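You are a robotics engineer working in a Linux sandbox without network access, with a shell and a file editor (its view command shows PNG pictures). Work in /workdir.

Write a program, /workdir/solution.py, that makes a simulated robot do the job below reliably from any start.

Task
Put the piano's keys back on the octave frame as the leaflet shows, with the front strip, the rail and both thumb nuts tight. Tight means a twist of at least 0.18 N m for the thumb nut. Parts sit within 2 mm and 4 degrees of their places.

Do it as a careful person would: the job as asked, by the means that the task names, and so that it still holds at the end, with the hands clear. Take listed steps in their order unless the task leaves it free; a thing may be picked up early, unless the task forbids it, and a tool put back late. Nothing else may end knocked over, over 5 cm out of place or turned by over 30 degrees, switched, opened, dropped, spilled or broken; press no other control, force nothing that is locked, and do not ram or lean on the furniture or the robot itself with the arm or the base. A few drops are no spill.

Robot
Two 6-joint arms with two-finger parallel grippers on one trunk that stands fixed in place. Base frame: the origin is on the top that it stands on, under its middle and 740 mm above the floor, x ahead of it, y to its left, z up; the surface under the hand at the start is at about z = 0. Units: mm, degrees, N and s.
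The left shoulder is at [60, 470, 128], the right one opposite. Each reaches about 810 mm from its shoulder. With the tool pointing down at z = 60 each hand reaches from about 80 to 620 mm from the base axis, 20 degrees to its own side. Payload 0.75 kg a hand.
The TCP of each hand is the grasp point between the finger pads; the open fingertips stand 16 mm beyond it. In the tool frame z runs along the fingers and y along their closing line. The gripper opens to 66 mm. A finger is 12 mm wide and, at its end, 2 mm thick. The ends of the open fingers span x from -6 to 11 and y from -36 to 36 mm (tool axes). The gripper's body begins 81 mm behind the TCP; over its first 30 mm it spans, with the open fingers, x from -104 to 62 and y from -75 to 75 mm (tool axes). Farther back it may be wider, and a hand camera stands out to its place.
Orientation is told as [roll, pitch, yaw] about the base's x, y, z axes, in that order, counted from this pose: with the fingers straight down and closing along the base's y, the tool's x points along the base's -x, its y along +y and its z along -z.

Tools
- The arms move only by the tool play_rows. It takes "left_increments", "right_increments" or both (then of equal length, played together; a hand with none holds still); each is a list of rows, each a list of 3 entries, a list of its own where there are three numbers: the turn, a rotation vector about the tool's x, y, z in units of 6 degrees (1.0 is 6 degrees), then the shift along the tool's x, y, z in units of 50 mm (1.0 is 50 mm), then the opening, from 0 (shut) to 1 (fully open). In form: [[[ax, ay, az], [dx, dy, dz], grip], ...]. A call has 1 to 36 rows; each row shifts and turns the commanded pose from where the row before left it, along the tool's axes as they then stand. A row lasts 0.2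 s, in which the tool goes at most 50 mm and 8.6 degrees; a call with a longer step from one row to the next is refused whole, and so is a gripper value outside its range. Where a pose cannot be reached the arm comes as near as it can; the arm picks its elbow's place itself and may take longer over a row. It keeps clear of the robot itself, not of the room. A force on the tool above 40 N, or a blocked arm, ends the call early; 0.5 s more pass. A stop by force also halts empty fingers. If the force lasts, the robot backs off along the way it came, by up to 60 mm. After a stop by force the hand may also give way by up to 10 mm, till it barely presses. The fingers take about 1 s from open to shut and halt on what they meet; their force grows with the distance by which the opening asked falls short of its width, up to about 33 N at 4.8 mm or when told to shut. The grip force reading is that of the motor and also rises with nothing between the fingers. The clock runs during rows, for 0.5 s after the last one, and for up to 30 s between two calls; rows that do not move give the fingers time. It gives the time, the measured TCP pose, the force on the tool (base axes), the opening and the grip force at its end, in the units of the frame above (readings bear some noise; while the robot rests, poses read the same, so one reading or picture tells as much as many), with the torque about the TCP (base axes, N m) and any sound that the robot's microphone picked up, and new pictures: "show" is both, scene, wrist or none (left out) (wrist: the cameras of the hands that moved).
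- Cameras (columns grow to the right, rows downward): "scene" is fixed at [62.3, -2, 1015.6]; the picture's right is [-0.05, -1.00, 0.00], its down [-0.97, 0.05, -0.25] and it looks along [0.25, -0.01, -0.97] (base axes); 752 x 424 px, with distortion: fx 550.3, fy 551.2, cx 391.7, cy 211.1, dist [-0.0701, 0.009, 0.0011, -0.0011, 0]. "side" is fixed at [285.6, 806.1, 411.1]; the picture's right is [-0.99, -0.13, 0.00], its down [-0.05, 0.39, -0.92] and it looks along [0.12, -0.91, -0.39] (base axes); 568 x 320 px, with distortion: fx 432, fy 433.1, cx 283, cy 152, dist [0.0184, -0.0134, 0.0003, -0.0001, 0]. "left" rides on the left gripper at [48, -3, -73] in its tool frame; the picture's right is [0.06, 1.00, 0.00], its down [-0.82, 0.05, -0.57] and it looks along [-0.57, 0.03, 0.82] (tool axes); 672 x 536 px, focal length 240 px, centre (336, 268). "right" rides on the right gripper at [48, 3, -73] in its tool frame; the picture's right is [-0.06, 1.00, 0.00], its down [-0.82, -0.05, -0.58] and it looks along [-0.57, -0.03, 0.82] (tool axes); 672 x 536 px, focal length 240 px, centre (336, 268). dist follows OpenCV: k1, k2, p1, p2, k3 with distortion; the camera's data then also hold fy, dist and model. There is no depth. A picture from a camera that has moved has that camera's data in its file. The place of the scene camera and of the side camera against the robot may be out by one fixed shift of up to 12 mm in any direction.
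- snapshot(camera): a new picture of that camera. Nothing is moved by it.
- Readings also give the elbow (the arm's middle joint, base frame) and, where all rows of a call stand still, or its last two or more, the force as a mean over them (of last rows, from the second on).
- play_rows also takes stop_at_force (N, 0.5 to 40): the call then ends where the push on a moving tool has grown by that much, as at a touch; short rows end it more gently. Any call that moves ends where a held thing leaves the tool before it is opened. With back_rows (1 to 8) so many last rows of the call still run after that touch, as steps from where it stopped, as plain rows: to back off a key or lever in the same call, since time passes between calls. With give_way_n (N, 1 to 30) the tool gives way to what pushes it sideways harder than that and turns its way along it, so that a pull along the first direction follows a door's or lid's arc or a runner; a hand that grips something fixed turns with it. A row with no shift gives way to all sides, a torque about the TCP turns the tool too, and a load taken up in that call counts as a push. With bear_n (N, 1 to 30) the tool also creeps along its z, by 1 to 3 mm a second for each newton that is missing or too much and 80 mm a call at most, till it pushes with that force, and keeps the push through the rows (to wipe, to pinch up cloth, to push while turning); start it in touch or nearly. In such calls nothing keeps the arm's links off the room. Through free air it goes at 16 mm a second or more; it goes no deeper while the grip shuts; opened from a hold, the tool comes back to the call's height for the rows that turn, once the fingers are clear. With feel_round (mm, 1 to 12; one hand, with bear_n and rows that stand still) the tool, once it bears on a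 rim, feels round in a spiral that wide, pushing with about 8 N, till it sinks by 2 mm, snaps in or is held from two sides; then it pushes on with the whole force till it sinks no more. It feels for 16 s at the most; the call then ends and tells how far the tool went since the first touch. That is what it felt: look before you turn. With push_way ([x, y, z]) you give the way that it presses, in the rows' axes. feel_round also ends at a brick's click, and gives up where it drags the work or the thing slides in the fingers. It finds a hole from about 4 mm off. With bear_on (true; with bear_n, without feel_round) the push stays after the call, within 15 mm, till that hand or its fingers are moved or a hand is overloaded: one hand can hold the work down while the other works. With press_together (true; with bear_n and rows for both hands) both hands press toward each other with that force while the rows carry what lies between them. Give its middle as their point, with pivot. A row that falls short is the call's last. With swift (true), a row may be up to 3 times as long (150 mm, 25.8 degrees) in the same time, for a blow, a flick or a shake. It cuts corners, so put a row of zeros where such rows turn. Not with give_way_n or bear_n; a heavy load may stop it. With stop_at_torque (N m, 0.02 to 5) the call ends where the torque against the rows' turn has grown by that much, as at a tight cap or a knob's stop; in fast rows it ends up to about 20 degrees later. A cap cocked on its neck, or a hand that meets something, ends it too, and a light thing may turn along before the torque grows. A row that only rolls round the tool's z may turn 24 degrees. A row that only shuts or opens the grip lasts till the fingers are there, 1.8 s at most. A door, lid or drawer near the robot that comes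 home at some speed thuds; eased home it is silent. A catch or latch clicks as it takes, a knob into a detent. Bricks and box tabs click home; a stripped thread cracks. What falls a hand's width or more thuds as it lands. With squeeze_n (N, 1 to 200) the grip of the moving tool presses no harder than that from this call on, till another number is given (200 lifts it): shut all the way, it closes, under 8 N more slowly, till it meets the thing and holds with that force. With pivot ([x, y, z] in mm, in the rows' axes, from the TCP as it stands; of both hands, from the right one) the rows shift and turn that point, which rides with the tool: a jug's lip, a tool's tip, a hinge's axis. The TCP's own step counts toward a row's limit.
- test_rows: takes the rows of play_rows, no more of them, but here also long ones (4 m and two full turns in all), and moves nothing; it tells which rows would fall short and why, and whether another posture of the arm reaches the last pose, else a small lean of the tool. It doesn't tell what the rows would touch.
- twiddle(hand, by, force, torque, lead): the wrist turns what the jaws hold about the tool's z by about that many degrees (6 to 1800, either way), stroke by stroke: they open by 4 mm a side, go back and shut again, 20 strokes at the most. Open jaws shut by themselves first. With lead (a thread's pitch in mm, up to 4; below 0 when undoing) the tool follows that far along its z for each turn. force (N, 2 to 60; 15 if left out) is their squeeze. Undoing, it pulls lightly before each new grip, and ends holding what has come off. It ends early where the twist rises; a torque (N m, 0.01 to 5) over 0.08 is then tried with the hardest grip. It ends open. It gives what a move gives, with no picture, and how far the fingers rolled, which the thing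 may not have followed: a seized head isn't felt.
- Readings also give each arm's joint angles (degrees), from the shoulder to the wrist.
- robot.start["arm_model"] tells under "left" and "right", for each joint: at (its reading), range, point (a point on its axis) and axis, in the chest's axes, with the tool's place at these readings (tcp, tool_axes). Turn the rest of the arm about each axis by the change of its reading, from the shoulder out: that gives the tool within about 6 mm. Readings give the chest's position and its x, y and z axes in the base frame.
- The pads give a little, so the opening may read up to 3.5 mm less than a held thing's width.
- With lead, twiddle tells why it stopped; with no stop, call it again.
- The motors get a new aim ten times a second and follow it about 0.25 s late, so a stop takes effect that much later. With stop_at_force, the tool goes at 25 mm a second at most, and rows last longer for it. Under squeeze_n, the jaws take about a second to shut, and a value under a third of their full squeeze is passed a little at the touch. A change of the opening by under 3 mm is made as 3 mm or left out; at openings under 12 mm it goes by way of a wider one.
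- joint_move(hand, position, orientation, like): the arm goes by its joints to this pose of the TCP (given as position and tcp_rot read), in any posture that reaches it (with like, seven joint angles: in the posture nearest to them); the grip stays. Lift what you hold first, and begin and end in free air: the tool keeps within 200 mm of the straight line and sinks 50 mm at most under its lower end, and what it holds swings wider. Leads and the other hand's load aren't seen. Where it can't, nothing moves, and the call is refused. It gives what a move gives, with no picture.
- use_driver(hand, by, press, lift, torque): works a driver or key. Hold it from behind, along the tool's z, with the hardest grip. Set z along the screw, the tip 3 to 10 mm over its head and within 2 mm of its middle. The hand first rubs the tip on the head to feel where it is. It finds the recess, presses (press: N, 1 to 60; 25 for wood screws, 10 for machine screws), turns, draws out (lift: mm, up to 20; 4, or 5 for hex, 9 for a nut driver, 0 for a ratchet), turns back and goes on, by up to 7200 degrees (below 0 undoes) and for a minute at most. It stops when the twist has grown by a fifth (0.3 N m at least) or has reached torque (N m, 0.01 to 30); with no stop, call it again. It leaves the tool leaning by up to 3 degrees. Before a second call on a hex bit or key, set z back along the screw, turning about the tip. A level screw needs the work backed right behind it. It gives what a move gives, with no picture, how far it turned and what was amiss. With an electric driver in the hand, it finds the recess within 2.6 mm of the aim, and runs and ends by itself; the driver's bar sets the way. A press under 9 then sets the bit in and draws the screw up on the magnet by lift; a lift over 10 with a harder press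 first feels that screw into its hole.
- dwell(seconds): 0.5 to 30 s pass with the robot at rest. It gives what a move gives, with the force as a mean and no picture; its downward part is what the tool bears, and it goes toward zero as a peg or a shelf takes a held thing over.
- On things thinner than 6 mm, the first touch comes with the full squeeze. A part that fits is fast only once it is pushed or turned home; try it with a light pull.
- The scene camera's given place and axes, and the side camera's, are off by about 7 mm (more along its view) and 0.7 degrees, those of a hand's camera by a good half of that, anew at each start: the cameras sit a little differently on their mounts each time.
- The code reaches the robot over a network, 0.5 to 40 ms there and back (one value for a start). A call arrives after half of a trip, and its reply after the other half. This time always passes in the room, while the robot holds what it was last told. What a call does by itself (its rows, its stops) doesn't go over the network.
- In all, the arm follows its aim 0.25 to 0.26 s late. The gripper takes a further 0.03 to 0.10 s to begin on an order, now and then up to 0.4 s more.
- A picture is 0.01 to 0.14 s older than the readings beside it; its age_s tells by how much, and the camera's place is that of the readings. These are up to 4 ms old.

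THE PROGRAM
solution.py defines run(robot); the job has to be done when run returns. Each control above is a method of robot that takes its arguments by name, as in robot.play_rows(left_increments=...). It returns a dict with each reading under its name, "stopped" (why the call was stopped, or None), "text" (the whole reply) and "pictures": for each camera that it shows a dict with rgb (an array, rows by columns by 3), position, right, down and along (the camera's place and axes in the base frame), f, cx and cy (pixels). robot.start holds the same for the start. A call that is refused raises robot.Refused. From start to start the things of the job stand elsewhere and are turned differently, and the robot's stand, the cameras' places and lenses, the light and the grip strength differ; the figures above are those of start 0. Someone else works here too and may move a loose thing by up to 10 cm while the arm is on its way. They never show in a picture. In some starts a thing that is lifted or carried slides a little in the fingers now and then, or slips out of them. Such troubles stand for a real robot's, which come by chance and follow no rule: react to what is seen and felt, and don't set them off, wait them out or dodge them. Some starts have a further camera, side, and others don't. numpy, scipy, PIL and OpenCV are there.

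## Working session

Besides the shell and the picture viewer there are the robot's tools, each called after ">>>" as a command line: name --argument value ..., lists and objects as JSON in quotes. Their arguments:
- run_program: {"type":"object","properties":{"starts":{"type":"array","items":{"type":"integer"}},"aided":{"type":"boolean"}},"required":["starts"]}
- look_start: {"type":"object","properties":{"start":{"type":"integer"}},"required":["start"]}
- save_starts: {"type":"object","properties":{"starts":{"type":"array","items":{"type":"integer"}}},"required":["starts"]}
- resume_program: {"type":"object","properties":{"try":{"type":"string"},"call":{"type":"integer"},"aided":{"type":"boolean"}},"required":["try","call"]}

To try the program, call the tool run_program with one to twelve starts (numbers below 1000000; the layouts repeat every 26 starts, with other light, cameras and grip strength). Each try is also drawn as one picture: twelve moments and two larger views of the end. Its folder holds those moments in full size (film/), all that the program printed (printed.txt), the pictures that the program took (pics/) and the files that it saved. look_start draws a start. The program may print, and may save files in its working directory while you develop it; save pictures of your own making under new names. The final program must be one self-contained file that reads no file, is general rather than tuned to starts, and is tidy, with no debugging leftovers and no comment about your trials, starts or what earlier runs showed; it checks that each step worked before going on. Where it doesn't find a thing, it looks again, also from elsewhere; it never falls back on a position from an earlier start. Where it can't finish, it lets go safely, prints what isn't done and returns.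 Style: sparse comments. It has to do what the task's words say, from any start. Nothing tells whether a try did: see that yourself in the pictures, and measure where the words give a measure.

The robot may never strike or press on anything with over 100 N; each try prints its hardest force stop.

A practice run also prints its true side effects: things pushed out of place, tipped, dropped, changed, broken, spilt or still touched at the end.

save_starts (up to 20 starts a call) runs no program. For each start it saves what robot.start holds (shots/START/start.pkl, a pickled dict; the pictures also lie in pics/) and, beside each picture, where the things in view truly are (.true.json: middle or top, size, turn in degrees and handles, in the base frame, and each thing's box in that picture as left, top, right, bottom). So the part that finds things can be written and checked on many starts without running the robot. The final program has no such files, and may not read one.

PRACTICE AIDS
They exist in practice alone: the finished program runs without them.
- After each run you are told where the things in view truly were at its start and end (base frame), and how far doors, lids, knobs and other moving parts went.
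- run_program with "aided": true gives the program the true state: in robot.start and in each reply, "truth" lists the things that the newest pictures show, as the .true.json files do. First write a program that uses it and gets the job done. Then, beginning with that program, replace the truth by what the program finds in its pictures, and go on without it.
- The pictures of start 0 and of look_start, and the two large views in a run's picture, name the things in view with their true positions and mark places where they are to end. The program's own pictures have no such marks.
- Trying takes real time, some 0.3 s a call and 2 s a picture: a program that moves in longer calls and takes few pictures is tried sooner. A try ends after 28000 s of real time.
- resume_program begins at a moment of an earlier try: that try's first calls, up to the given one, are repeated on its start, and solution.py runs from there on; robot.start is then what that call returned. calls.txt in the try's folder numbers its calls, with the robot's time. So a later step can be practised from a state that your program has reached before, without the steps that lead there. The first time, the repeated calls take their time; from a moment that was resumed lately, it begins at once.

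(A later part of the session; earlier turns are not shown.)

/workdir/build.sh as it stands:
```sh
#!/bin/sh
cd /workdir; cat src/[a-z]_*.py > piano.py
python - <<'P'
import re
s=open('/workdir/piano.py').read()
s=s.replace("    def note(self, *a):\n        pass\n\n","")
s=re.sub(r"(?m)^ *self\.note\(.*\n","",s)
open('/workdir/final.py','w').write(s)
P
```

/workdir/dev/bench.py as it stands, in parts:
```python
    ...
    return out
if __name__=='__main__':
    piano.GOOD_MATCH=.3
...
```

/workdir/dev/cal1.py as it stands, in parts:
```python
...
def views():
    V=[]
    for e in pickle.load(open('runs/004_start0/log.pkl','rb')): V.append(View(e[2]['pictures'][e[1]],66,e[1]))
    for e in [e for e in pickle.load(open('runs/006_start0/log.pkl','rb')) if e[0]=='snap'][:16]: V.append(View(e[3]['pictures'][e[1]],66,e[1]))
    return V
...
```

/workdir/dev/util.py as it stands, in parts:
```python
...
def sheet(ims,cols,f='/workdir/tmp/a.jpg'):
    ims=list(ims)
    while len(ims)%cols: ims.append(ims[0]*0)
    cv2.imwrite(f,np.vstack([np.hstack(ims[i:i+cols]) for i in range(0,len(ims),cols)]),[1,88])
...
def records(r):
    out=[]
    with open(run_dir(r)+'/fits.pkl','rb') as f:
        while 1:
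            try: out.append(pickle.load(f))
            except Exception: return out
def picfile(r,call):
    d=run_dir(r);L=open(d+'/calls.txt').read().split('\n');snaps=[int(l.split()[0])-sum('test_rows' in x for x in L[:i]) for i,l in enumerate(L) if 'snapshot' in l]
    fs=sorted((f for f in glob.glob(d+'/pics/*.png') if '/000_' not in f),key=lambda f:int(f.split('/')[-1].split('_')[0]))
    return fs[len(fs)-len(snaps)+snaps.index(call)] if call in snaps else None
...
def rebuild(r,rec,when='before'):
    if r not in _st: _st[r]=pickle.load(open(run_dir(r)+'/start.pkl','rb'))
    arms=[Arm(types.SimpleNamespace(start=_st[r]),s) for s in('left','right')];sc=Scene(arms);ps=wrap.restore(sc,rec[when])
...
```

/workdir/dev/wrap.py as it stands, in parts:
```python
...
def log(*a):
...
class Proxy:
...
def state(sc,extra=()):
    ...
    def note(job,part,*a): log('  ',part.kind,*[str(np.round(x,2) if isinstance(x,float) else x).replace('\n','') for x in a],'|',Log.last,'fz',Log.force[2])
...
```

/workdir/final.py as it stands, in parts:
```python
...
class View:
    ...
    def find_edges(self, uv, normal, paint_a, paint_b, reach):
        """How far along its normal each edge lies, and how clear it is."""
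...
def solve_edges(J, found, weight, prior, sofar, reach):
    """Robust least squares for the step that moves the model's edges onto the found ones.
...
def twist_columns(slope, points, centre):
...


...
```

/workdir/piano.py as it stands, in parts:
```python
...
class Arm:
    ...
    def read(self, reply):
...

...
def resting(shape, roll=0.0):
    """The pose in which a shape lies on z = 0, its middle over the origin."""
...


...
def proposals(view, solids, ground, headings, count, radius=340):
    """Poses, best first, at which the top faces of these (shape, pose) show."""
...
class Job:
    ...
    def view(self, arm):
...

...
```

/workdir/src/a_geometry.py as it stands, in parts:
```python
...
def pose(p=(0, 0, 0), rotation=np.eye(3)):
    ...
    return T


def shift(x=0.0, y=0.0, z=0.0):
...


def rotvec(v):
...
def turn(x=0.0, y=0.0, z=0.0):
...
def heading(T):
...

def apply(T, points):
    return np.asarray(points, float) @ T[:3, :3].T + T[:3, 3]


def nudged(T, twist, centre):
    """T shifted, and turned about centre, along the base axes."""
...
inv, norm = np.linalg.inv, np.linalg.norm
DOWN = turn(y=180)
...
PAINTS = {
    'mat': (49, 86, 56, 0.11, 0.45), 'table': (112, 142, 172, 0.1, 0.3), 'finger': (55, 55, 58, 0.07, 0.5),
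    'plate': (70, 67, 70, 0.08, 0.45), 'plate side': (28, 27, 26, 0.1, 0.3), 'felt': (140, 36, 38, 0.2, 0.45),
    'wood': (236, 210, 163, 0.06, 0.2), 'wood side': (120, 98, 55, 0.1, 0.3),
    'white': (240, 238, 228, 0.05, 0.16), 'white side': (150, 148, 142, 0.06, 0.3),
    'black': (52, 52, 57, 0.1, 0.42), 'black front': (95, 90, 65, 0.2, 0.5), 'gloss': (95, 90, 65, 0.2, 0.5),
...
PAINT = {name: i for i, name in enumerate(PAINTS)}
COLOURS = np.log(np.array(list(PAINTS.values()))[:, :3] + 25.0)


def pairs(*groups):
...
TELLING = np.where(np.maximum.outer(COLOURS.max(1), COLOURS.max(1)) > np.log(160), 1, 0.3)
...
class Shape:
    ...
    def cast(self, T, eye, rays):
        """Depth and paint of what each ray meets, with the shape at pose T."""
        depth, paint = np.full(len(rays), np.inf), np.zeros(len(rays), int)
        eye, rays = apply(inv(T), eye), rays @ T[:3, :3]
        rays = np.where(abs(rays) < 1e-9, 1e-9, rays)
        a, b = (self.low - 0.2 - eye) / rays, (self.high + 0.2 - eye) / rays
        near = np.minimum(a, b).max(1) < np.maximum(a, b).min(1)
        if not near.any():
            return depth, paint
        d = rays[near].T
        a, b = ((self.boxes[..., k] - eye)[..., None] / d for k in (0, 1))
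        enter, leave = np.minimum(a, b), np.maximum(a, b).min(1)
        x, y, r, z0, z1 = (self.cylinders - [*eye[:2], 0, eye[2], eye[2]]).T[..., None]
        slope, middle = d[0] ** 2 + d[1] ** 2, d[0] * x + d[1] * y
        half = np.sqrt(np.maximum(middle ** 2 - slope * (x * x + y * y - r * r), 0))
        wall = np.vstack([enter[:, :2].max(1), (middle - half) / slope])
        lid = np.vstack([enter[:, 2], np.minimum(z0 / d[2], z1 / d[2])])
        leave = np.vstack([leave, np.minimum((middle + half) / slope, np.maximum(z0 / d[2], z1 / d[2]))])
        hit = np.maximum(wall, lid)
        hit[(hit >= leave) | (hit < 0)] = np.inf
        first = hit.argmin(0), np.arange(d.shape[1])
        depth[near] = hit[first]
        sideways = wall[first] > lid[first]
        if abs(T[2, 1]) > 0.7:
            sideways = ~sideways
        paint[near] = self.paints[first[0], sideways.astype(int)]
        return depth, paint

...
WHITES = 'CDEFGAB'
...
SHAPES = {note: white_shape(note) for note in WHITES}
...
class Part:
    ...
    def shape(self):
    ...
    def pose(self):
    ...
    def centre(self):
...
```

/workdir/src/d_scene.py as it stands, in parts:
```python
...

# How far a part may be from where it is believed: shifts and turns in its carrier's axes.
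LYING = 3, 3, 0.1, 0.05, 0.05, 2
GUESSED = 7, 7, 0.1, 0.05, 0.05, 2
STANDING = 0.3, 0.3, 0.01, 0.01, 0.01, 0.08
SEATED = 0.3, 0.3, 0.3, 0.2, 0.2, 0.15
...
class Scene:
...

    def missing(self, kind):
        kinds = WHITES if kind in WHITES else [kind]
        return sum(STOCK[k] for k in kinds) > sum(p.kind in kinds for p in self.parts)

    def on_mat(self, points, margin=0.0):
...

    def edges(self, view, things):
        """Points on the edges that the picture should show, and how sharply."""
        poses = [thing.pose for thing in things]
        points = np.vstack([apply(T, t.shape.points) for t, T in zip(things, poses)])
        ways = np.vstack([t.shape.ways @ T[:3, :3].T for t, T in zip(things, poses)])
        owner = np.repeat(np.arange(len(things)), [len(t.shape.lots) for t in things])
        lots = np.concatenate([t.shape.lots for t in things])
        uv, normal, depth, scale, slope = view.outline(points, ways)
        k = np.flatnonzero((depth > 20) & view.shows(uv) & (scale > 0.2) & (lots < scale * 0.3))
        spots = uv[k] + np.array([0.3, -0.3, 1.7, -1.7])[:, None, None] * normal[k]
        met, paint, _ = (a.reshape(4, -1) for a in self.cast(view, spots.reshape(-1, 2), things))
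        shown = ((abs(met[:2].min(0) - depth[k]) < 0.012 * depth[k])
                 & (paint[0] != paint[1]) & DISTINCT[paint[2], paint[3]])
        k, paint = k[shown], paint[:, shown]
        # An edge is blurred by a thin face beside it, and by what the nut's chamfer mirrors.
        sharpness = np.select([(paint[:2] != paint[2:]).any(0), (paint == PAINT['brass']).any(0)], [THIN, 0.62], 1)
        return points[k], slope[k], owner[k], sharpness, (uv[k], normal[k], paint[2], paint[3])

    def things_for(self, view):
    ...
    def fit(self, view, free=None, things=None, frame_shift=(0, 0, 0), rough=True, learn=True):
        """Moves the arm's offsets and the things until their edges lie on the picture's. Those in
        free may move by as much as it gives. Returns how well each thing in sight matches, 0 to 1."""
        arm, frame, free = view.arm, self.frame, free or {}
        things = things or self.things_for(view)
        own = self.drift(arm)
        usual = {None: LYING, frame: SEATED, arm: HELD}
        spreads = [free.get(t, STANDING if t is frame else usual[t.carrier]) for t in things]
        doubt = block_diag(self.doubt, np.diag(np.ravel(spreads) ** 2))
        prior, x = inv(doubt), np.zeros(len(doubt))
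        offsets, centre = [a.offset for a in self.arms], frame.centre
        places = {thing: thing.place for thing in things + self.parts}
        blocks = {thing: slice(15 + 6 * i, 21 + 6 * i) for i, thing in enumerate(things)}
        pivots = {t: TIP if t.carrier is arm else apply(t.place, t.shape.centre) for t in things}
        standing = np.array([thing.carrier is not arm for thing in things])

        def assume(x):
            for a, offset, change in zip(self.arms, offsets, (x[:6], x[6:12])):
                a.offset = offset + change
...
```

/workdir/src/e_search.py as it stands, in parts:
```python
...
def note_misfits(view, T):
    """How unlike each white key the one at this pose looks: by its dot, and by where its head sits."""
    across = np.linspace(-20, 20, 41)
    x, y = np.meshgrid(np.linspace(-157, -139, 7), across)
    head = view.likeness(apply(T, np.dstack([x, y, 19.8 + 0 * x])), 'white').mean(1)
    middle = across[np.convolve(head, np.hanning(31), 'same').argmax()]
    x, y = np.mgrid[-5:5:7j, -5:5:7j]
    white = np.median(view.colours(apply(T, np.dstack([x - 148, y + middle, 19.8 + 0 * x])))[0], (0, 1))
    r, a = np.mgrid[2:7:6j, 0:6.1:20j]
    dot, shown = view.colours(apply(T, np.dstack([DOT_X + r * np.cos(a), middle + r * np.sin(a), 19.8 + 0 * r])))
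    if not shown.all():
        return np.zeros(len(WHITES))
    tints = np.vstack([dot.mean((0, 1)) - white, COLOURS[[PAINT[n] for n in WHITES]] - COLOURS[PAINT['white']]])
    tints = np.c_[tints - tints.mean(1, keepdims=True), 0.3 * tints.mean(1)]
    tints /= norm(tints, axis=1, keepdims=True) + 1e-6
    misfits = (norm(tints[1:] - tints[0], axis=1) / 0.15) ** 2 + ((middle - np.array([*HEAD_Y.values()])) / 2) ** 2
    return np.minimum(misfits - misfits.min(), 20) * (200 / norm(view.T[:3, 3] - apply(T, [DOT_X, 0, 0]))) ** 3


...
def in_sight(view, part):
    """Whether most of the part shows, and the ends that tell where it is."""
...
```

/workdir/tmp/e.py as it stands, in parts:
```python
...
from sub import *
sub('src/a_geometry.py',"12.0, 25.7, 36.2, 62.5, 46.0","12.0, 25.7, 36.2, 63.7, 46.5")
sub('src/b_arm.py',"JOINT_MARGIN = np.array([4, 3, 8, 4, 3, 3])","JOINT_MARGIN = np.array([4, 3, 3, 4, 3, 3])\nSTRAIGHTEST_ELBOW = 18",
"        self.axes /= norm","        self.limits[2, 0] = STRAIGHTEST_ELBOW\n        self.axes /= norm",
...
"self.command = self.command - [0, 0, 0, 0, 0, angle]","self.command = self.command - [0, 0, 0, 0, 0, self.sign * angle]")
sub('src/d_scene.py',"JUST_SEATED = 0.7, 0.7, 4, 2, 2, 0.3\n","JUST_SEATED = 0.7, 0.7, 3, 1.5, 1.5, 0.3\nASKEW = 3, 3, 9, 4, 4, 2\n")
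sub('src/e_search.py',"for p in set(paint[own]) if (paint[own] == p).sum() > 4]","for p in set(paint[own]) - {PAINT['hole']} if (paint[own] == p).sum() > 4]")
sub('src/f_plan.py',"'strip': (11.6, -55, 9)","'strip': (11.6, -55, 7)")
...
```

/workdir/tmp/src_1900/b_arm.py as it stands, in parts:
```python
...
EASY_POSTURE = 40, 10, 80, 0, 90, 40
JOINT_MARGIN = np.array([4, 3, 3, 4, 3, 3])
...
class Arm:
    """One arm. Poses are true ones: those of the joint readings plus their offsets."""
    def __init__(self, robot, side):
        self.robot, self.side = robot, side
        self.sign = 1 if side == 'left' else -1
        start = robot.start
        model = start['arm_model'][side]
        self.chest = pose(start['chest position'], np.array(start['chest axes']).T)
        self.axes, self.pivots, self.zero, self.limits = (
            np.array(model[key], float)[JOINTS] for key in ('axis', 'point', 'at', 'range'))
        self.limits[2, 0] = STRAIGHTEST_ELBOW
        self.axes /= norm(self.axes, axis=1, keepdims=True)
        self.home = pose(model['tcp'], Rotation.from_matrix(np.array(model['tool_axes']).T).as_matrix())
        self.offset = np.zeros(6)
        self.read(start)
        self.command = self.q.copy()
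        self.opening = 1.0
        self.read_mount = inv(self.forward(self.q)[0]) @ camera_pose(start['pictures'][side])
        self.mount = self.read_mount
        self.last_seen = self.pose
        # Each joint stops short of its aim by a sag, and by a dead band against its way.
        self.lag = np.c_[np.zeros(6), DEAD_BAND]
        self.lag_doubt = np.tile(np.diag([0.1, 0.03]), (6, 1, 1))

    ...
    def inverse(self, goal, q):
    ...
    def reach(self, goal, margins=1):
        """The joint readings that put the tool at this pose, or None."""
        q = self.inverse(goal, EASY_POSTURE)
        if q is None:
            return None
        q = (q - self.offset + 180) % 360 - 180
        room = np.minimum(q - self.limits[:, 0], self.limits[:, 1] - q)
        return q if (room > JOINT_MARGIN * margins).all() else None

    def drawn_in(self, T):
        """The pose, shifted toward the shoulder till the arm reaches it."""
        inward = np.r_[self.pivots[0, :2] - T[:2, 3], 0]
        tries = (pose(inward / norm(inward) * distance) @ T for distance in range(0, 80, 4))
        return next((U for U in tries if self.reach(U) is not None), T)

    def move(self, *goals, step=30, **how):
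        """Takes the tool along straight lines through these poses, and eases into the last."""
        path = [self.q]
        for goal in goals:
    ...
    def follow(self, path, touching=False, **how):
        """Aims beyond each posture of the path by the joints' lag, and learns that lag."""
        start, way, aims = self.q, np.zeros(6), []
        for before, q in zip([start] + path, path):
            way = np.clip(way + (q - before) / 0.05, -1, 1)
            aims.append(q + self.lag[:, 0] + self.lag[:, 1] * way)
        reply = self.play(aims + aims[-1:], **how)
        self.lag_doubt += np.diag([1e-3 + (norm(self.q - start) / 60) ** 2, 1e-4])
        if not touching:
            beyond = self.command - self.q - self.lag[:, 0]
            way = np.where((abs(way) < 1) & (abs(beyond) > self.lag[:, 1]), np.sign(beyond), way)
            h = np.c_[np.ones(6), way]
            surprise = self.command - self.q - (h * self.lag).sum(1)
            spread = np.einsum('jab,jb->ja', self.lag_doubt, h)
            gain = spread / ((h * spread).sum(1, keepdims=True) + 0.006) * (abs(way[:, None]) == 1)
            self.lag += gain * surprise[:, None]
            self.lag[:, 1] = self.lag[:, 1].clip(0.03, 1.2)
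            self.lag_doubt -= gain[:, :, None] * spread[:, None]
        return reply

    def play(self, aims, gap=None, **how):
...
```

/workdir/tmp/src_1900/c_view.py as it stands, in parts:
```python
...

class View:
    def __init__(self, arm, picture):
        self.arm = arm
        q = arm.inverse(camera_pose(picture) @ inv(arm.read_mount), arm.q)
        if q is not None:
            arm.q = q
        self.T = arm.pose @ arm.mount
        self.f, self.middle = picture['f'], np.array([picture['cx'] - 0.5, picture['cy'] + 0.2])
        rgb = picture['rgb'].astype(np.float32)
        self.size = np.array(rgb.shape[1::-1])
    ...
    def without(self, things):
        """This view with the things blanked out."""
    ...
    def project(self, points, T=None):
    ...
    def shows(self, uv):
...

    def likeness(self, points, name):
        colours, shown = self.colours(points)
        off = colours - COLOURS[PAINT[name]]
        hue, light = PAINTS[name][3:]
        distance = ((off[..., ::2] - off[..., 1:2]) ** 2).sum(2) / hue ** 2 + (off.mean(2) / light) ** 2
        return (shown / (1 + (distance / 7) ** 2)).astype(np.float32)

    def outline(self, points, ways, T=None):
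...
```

```bash
cd /workdir; python - <<'E'
def sub(f,a,b):
    s=open(f).read();assert s.count(a)==1,(f,a,s.count(a));open(f,'w').write(s.replace(a,b))
sub('src/a_geometry.py',"""        sideways = wall[first] > lid[first]
        if abs(T[2, 1]) > 0.7:
            sideways = ~sideways
        paint[near] = self.paints[first[0], sideways.astype(int)]
""","""        walls = np.vstack([enter[:, :2].argmax(1), np.zeros(half.shape, int)])
        face = np.where(wall[first] > lid[first], walls[first], 2)
        paint[near] = self.paints[first[0], (abs(T[2, face]) < 0.6).astype(int)]
""")
sub('src/a_geometry.py',"""COLOURS = np.log(np.array(list(PAINTS.values()))[:, :3] + 25.0)
""","""COLOURS = np.log(np.array(list(PAINTS.values()))[:, :3] + 25.0)
VARIETY = np.array(list(PAINTS.values()))[:, 3:]
""")
sub('src/c_view.py',"""    def likeness(self, points, name):
        colours, shown = self.colours(points)
        off = colours - COLOURS[PAINT[name]]
        hue, light = PAINTS[name][3:]
        distance = ((off[..., ::2] - off[..., 1:2]) ** 2).sum(2) / hue ** 2 + (off.mean(2) / light) ** 2
        return (shown / (1 + (distance / 7) ** 2)).astype(np.float32)
""","""    def likeness(self, points, name):
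        colours, shown = self.colours(points)
        return (shown * resemblance(colours, PAINT[name])).astype(np.float32)
""")
sub('src/c_view.py',"""class View:
""","""def resemblance(colours, paint):
    off, (hue, light) = colours - COLOURS[paint], VARIETY[paint].T
    distance = ((off[..., ::2] - off[..., 1:2]) ** 2).sum(-1) / hue ** 2 + (off.mean(-1) / light) ** 2
    return 1 / (1 + (distance / 7) ** 2)


class View:
""")
sub('src/d_scene.py',"""        spreads = [free.get(t, STANDING if t is frame else usual[t.carrier]) for t in things]
        doubt = block_diag(self.doubt, np.diag(np.ravel(spreads) ** 2))
""","""        spreads = [free.get(t, STANDING if t is frame else usual[t.carrier]) for t in things]
        axes = [np.kron(np.eye(2), rotvec([0, 0, 0 if t.carrier else heading(t.place)])) for t in things]
        doubt = block_diag(self.doubt, *(R * np.square(s) @ R.T for R, s in zip(axes, spreads)))
""")
sub('src/d_scene.py',"""# How far a part may be from where it is believed: shifts and turns in its carrier's axes.
""","""# How far a part may be from where it is believed: shifts and turns in its carrier's axes, or along itself.
""")
sub('src/d_scene.py',"""STANDING =""","""FALLEN = 7, 6, 6, 14, 3, 3
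STANDING =""")
E
./build.sh; cat > dev/fall.py <<'E'
from util import *
import re
def cases():
    out=[]
    for f in sorted(glob.glob('/workdir/runs/030_*/log.txt')):
        for l in open(f):
            m=re.match(r"\[(\d+)\] DROP (\w+) (\d) .* found (.*) side",l)
            if m: out.append((f.split('/')[-2].replace('start',''),int(m[1]),m[2],f"'{m[2]}'" in m[4]))
    return out
_R={}
def load(r,c):
    if r not in _R: _R[r]=records(r)
    rec=[x for x in _R[r] if x['call']==c][0];sc,v,ps=rebuild(r,rec,'after');return sc,v,rec
def explained(scene, view):
    uv = np.mgrid[:view.size[0]:2, :view.size[1]:2].reshape(2, -1).T
    uv = uv[view.shows(uv)]
    depth, paint, _ = scene.cast(view, uv, scene.things_for(view))
    colours, rays = view.log[uv[:, 1], uv[:, 0]], view.rays(uv)
    before = resemblance(colours, paint)
    def gain(part):
        box = view.project(apply(part.pose, part.shape.points[::9]))[0]
        k = np.flatnonzero(((uv > box.min(0) - 3) & (uv < box.max(0) + 3)).all(1))
        d, p = part.shape.cast(part.pose, view.T[:3, 3], rays[k])
        seen = d < depth[k]
        after=resemblance(colours[k[seen]], p[seen])
        return (after - before[k[seen]]).sum(), seen.sum(), after.sum()
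    return gain
def search(sc,v,kind):
    gain=explained(sc,v);shape=SHAPES[kind];seeds=[];things=sc.things_for(v);rest=v.without(things)
    for roll in range(0,360,45):
        R=resting(shape,roll)
        for ground,vv in ((12,rest),(12,v),(32,v),(54,v)):
            for T in proposals(vv,[(shape,R)],ground,np.arange(0,360,4),6,220):
                p=Part(kind,T@R);seeds.append((gain(p),p,roll,ground))
    seeds.sort(key=lambda s:-s[0][0]);out=[]
    for g,p,roll,ground in seeds[:12]:
        s0=wrap.state(sc)[0];ps=sc.parts
        m=sc.fit(v,{p:FALLEN},things+[p],rough=False,learn=False).get(p,0)
        out.append((m,gain(p),p,roll,ground,g))
    return out
if __name__=='__main__':
    C=[c for c in cases() if not c[3]];ims=[]
    for r,c,kind,ok in C[int(sys.argv[1]):int(sys.argv[2])]:
        sc,v,rec=load(r,c);t=time.time();sc.enough=.4;out=search(sc,v,kind)
        out.sort(key=lambda o:-o[0]*o[1][0]);print(r,c,kind,f'{time.time()-t:.0f}s')
        for m,g,p,roll,ground,g0 in out[:3]:
            e=Rotation.from_matrix(p.pose[:3,:3]).as_euler('xyz',degrees=True);print(f'   m{m:.2f} g{g[0]:.0f}/{g[1]} a{g[2]/max(g[1],1):.2f} (seed {g0[0]:.0f} {roll} {ground})',p.centre.round(),e.round())
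        if out: sc.parts.append(out[0][2])
        u=v.project(out[0][2].centre[None])[0][0] if out else (336,150)
        im=cv2.resize(cv2.imread(picfile(r,c)),None,fx=1.5,fy=1.5,interpolation=cv2.INTER_CUBIC)
        if out:
            pts,sl,own,sh,(uv,n,pa,pb)=sc.edges(v,sc.things_for(v))
            for q in uv[own==own.max()]: cv2.circle(im,tuple(np.round((q+.5)*12-4).astype(int)),7,(255,0,255),-1,cv2.LINE_AA,3)
        x=int(np.clip(u[0]*1.5-150,0,708));im=im[:440,x:x+300].copy();cv2.putText(im,f'{r[4:]}:{c} {kind}',(5,430),0,.6,(0,255,255),2);ims.append(im)
    sheet(ims,5,f'/workdir/tmp/f{sys.argv[1]}.jpg')
E
export OMP_NUM_THREADS=1; (python dev/fall.py 0 15 > tmp/f0.txt 2>&1 & python dev/fall.py 15 30 > tmp/f15.txt 2>&1; wait); cat tmp/f0.txt | sed 's/  */ /g; s/\.00//g'
```

```text
030_0 38 D 15s
 m0.90 g751/1134 a0.78 (seed 640 225 12) [ 324 -202 29] [-136 -1 3]
 m0.89 g742/1151 a0.76 (seed 538 90 32) [ 323 -196 46] [83 0 2]
 m0.94 g608/1108 a0.64 (seed 599 90 12) [ 323 -205 22] [98 1 2]
030_0 62 black 15s
 m0.99 g548/701 a0.88 (seed 530 90 12) [ 324 -356 19] [89 0 1]
 m0.99 g547/698 a0.88 (seed 530 90 12) [ 324 -356 19] [89 0 1]
 m0.98 g548/702 a0.88 (seed 392 135 12) [ 324 -355 21] [92 2 0]
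030_0 96 F 14s
 m0.86 g834/1094 a0.85 (seed 678 90 12) [ 323 -204 26] [90 1 2]
 m0.81 g711/897 a0.87 (seed 690 270 12) [ 314 -172 18] [ -81 -2 -177]
 m0.74 g764/1175 a0.79 (seed 687 135 32) [ 325 -200 46] [ 130 0 -179]
030_0 171 B 14s
 m0.82 g988/1335 a0.86 (seed 914 270 32) [312 254 38] [-90 2 3]
 m0.71 g809/1593 a0.69 (seed 787 270 54) [302 246 63] [-88 1 2]
 m0.71 g739/1538 a0.67 (seed 741 225 54) [300 248 68] [-114 -0 -177]
030_0 181 E 15s
 m0.64 g800/1339 a0.76 (seed 740 270 12) [310 254 25] [-93 0 -0]
 m0.64 g799/1342 a0.76 (seed 809 270 12) [310 254 25] [-93 0 -0]
 m0.49 g947/2376 a0.55 (seed 857 270 54) [ 302 -149 74] [-100 4 -2]
030_1 39 C 14s
 m0.85 g709/1070 a0.79 (seed 687 270 12) [337 309 24] [-90 0 1]
 m0.85 g708/1071 a0.79 (seed 687 270 12) [337 309 24] [-90 0 1]
 m0.92 g630/1135 a0.72 (seed 638 270 32) [339 303 47] [-84 -1 1]
030_1 50 black 17s
 m0.93 g381/521 a0.87 (seed 280 0 12) [ 305 -246 39] [ 3 -4 -3]
 m0.85 g335/468 a0.84 (seed 391 0 32) [ 305 -246 44] [-19 -0 -3]
 m0.70 g366/918 a0.77 (seed 342 45 32) [ 305 -241 46] [40 -0 -4]
030_1 61 B 13s
 m0.65 g579/1139 a0.66 (seed 470 315 12) [308 217 31] [-67 1 4]
 m0.63 g576/1143 a0.65 (seed 470 315 12) [308 217 32] [-67 1 4]
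 m0.81 g436/1153 a0.54 (seed 449 225 12) [307 214 26] [-130 1 3]
030_1 122 strip 9s
 m1 g843/1034 a0.86 (seed 795 90 12) [478 205 18] [90 0 89]
 m1 g843/1033 a0.86 (seed 795 90 12) [478 205 18] [90 0 89]
 m0.99 g843/1035 a0.86 (seed 795 270 12) [478 204 18] [-90 0 89]
030_10 53 strip 10s
 m0.96 g1166/1301 a0.92 (seed 1037 180 32) [427 295 42] [-179 0 -93]
 m0.93 g1167/1302 a0.92 (seed 1036 0 32) [427 295 43] [ 1 0 -93]
 m0.78 g1150/1407 a0.88 (seed 982 0 54) [424 302 56] [ 2 0 -93]
030_10 78 C 12s
 m0.95 g767/992 a0.85 (seed 547 0 32) [341 407 28] [-1 3 -1]
 m1 g730/900 a0.88 (seed 605 0 12) [341 409 24] [ 4 1 -2]
 m1 g730/898 a0.88 (seed 605 0 12) [341 409 24] [ 4 1 -2]
030_10 89 black 16s
 m0.98 g749/939 a0.89 (seed 658 90 12) [ 298 -221 20] [88 1 -4]
 m0.97 g754/943 a0.89 (seed 658 90 12) [ 298 -221 20] [88 1 -4]
 m0.88 g681/936 a0.85 (seed 579 45 12) [ 298 -222 22] [62 -1 -3]
030_10 100 A 16s
 m0.96 g693/1011 a0.75 (seed 753 270 12) [313 224 20] [-79 2 -3]
 m0.96 g685/1007 a0.74 (seed 753 270 12) [313 224 20] [-78 2 -3]
 m0.93 g687/1025 a0.74 (seed 672 90 12) [313 224 20] [ 85 -3 176]
030_10 172 nut 10s
 m0.66 g122/163 a0.79 (seed 117 180 32) [202 320 40] [179 0 136]
 m0.61 g108/176 a0.74 (seed 123 135 32) [201 321 48] [ 142 -0 -180]
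 m0.60 g100/176 a0.68 (seed 114 0 32) [200 317 40] [ 3 -0 -0]
030_13 39 B 15s
 m1 g563/1175 a0.94 (seed 166 0 12) [309 231 41] [ 0 -0 -7]
 m0.98 g568/1191 a0.94 (seed 344 0 32) [309 230 42] [-0 0 -7]
 m1 g557/1202 a0.93 (seed 80 0 54) [309 230 42] [-1 0 -6]
```

View /workdir/tmp/f0.jpg

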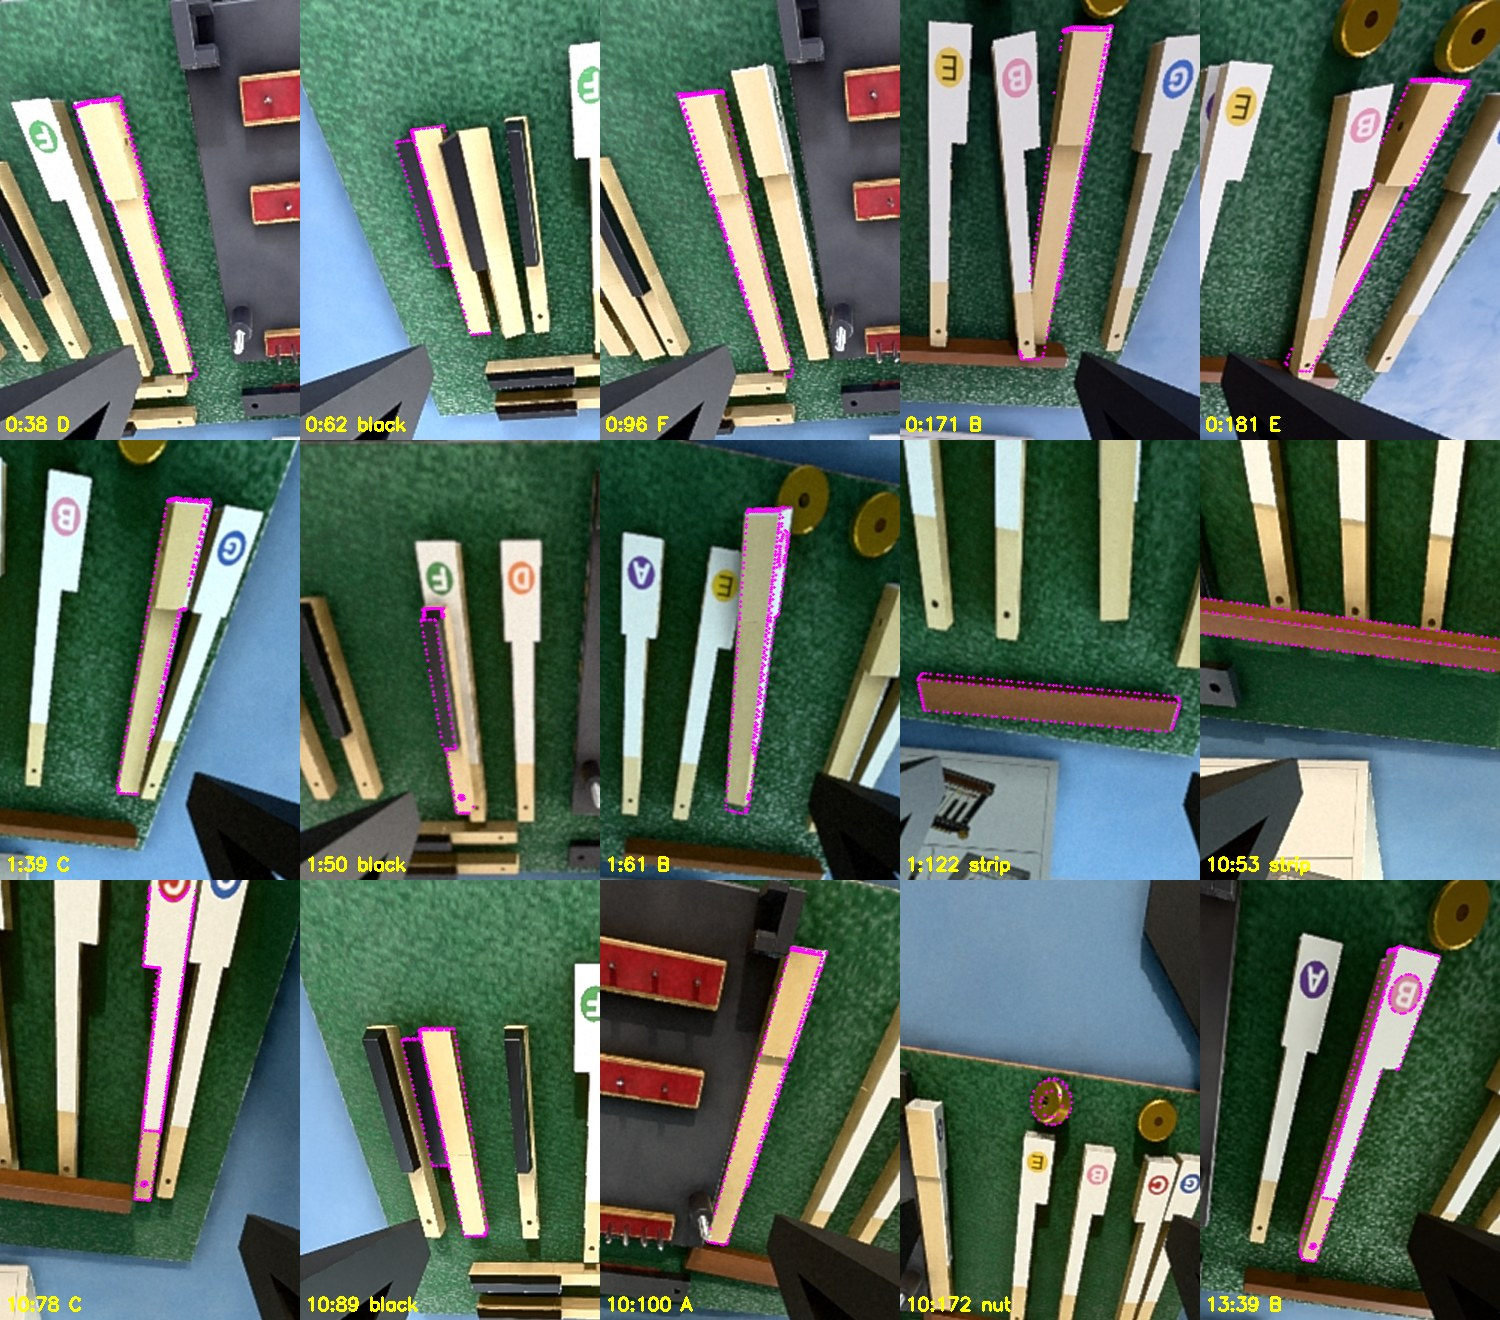

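```bash
cd /workdir
python - <<'E'
def sub(f,a,b):
    s=open(f).read();assert s.count(a)==1,(f,a,s.count(a));open(f,'w').write(s.replace(a,b))
# the joint fit has its own prior, so the scene fit stays as it was
sub('src/d_scene.py',"""        axes = [np.kron(np.eye(2), rotvec([0, 0, 0 if t.carrier else heading(t.place)])) for t in things]
        doubt = block_diag(self.doubt, *(R * np.square(s) @ R.T for R, s in zip(axes, spreads)))
""","""        doubt = block_diag(self.doubt, np.diag(np.ravel(spreads) ** 2))
""")
sub('src/d_scene.py',"axes, or along itself.","axes.")
sub('src/d_scene.py',"FALLEN = 7, 6, 6, 14, 3, 3\n","OFFERED = 7, 7, 7, 4, 4, 4\n")
sub('src/d_scene.py','''    def edges(self, view, things):
        """Points on the edges that the picture should show, and how sharply."""
        poses = [thing.pose for thing in things]
''','''    def edges(self, view, things, others=()):
        """Points on the things' edges that the picture should show, and how sharply."""
        poses = [thing.pose for thing in things]
''')
sub('src/d_scene.py',"self.cast(view, spots.reshape(-1, 2), things))","self.cast(view, spots.reshape(-1, 2), [*things, *others]))")
sub('src/a_geometry.py','''def apply(T, points):''','''def roll_of(T):
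    return np.degrees(np.arctan2(T[2, 1], T[2, 2]))


def quarter_roll(T):
    return round(roll_of(T) / 90) * 90


def apply(T, points):''')
sub('src/b_arm.py','''        room = np.minimum(q - self.limits[:, 0], self.limits[:, 1] - q)
        return q if (room > JOINT_MARGIN * margins).all() else None

    def drawn_in(self, T):
        """The pose, shifted toward the shoulder till the arm reaches it."""
        inward = np.r_[self.pivots[0, :2] - T[:2, 3], 0]
        tries = (pose(inward / norm(inward) * distance) @ T for distance in range(0, 80, 4))
''','''        room = np.minimum(q - self.limits[:, 0], self.limits[:, 1] - q)
        # Close to the arm's own foot the hand fits only with its narrow side to it.
        foot_room = norm(goal[:2, 3] - self.pivots[0, :2]) - 140 - 48 * abs(np.sin(np.radians(q[5])))
        barred = margins > 1.5 and any(abs(q - other).max() < 12 for other in self.barred)
        return q if (room > JOINT_MARGIN * margins).all() and foot_room > 2 * margins and not barred else None

    def drawn_in(self, T):
        """The pose, shifted toward the middle of the arm's range till the arm reaches it."""
        inward = np.r_[self.pivots[0, :2] - T[:2, 3], 0]
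        inward *= np.sign(norm(inward) - 300) / norm(inward)
        tries = (pose(inward * distance) @ T for distance in range(0, 80, 4))
''')
sub('src/b_arm.py','''        self.opening = 1.0
''','''        self.opening = 1.0
        self.barred = []    # postures that the robot would not take
''')
sub('src/b_arm.py','''        reply = self.play(aims + aims[-1:], **how)
''','''        try:
            reply = self.play(aims + aims[-1:], **how)
        except Trouble as trouble:
            self.barred += path[-1:] * ('out of reach' in str(trouble))
            raise
''')
sub('src/e_search.py','''    if not shown.all():
        return np.zeros(len(WHITES))''','''    if not shown.all() or T[2, 2] < 0.8:
        return np.zeros(len(WHITES))''')
s=open('src/e_search.py').read().rstrip('\n')+'''


def gain_in(scene, view):
    """A function of a further part: how many of this picture's pixels it covers, shows in, and newly explains."""
    uv = np.mgrid[:view.size[0]:2, :view.size[1]:2].reshape(2, -1).T
    uv = uv[view.shows(uv)]
    depth, paint, _ = scene.cast(view, uv, scene.things_for(view))
    colours, rays = view.log[uv[:, 1], uv[:, 0]], view.rays(uv)
    before = resemblance(colours, paint)

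    def gain(part):
        outline = view.project(apply(part.pose, part.shape.points[::9]))[0]
        k = np.flatnonzero(((uv > outline.min(0) - 3) & (uv < outline.max(0) + 3)).all(1))
        met, paint = part.shape.cast(part.pose, view.T[:3, 3], rays[k])
        front = met < depth[k]
        after = resemblance(colours[k[front]], paint[front])
        return np.array([front.sum(), after.sum(), (after - before[k[front]]).sum()])

    return gain


def settle(scene, views, part):
    """Fits a part that may lie anyhow to several pictures at once. Returns how well it matches."""
    place, centre, x = part.place, part.centre, np.zeros(6)
    axes = np.kron(np.eye(2), place[:3, :3])
    prior = axes / np.square([6, 6, 6, 15, *[15 if part.kind == 'nut' else 4] * 2]) @ axes.T
    for reach in (8, 6, 5, 4, 2.5, 2):
        rows = []
        for view in views:
            points, slope, _, sharpness, edges = scene.edges(view, [part], scene.things_for(view))
            if len(points) > 10:
                found, clarity = view.find_edges(*edges, reach)
                rows.append((twist_columns(slope, points, centre + x[:3]) * sharpness[:, None], found * sharpness,
                             clarity, TELLING[edges[2], edges[3]] * sharpness))
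        if not rows:
            return 0
        J, found, clarity, weight = map(np.concatenate, zip(*rows))
        step, _, miss = solve_edges(J, found, clarity, prior, x, reach)
        x += step
        part.place = nudged(place, x, centre)
    return (miss < 1) @ weight / weight.sum()


def find_fallen(scene, views, kind):
    """The best guess at a part that may lie on its side, upside down or on other things, or None."""
    shape, view, seeds = SHAPES[kind], views[0], []
    gains, rest = [gain_in(scene, v) for v in views], view.without(scene.things_for(view))
    for roll, ground in itertools.product(range(0, 360, 45), (0, 12, 22, 32, 44, 56)):
        lying = resting(shape, roll)
        for T in proposals(rest if ground < 20 else view, [(shape, lying)], ground, np.arange(0, 360, 4), 6, 220):
            if scene.on_mat(T[None, :3, 3] + [80, 0, 0], 110)[0]:
                seeds += [Part(kind, T @ turn(z=angle) @ lying) for angle in range(0, 360, 30 if kind == 'nut' else 180)]
    best, most = None, 0
    for part in sorted(seeds, key=lambda p: -sum(gain(p)[2] for gain in gains))[:16]:
        match = settle(scene, views, part)
        covered, shown, explained = sum(gain(part) for gain in gains)
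        scene.note(part, match, covered, shown, explained)
        if (match * explained > most and min(match, shown / covered, explained / covered + 0.35) > scene.enough
                and any(in_sight(v, part) for v in views)):
            best, most = part, match * explained
    return best


'''
open('src/e_search.py','w').write(s)
sub('src/d_scene.py','''    def missing(self, kind):''','''    def note(self, *a):
        pass

    def missing(self, kind):''')
E
sed -i 's/(?m)^ \*self\\.note/(?m)^ *(self|scene)\\.note/' build.sh; cat build.sh; ./build.sh; cat > dev/t21.py <<'E'
from util import *
st=pickle.load(open('shots/0/start.pkl','rb'));arms=[Arm(types.SimpleNamespace(start=st),s) for s in('left','right')]
for th,z in((45,150),(90,200)):
  for x in (250,330):
    for a in arms[:1]:
        for flip in(0,180):
            for back in (0,70):
                T=shift(x,0,z)@turn(x=-a.sign*th)@turn(z=flip)@DOWN@shift(z=-back);print(th,x,flip,back,T[:3,2],a.inverse(T,EASY_POSTURE),a.reach(T,3) is not None)
E
python dev/t21.py
```

```text
#!/bin/sh
cd /workdir; cat src/[a-z]_*.py > piano.py
python - <<'P'
import re
s=open('/workdir/piano.py').read()
s=s.replace("    def note(self, *a):\n        pass\n\n","")
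s=re.sub(r"(?m)^ *(self|scene)\.note\(.*\n","",s)
open('/workdir/final.py','w').write(s)
P
45 250 0 0 [ 0.00 -0.71 -0.71] [ 59.96   9.12 105.23  42.13  31.91  30.20] True
45 250 0 70 [ 0.00 -0.71 -0.71] [ 55.76  -1.58 108.83  38.44  39.87  32.90] True
45 250 180 0 [-0.00 -0.71 -0.71] [ 59.97   9.11 105.27  42.06  31.81 210.26] True
45 250 180 70 [-0.00 -0.71 -0.71] [ 55.76  -1.60 108.87  38.37  39.77 212.96] True
45 330 0 0 [ 0.00 -0.71 -0.71] [50.59 17.04 93.71 43.85 40.45 23.62] True
45 330 0 70 [ 0.00 -0.71 -0.71] [45.95  7.55 97.32 41.66 47.77 24.69] True
45 330 180 0 [-0.00 -0.71 -0.71] [ 50.60  17.02  93.76  43.81  40.34 203.64] True
45 330 180 70 [-0.00 -0.71 -0.71] [ 45.96   7.53  97.36  41.62  47.66 204.71] True
90 250 0 0 [ 0.00 -1.00 -0.00] [ 54.88  11.22 123.40 134.92  54.42 -59.78] True
90 250 0 70 [ 0.00 -1.00 -0.00] [ 46.50   3.28 135.06 128.17  61.20 -58.54] True
90 250 180 0 [-0.00 -1.00 -0.00] [  54.90   11.23  123.42 -224.95   54.38  120.13] True
90 250 180 70 [-0.00 -1.00 -0.00] [  46.51    3.29  135.09 -231.71   61.16  121.38] True
90 330 0 0 [ 0.00 -1.00 -0.00] [ 45.02  18.68 111.42 122.76  57.27 -50.00] True
90 330 0 70 [ 0.00 -1.00 -0.00] [ 36.55  12.06 122.10 117.28  64.74 -50.43] True
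90 330 180 0 [-0.00 -1.00 -0.00] [  45.03   18.68  111.45 -237.13   57.22  129.92] True
90 330 180 70 [-0.00 -1.00 -0.00] [  36.57   12.06  122.13 -242.62   64.68  129.50] True
```

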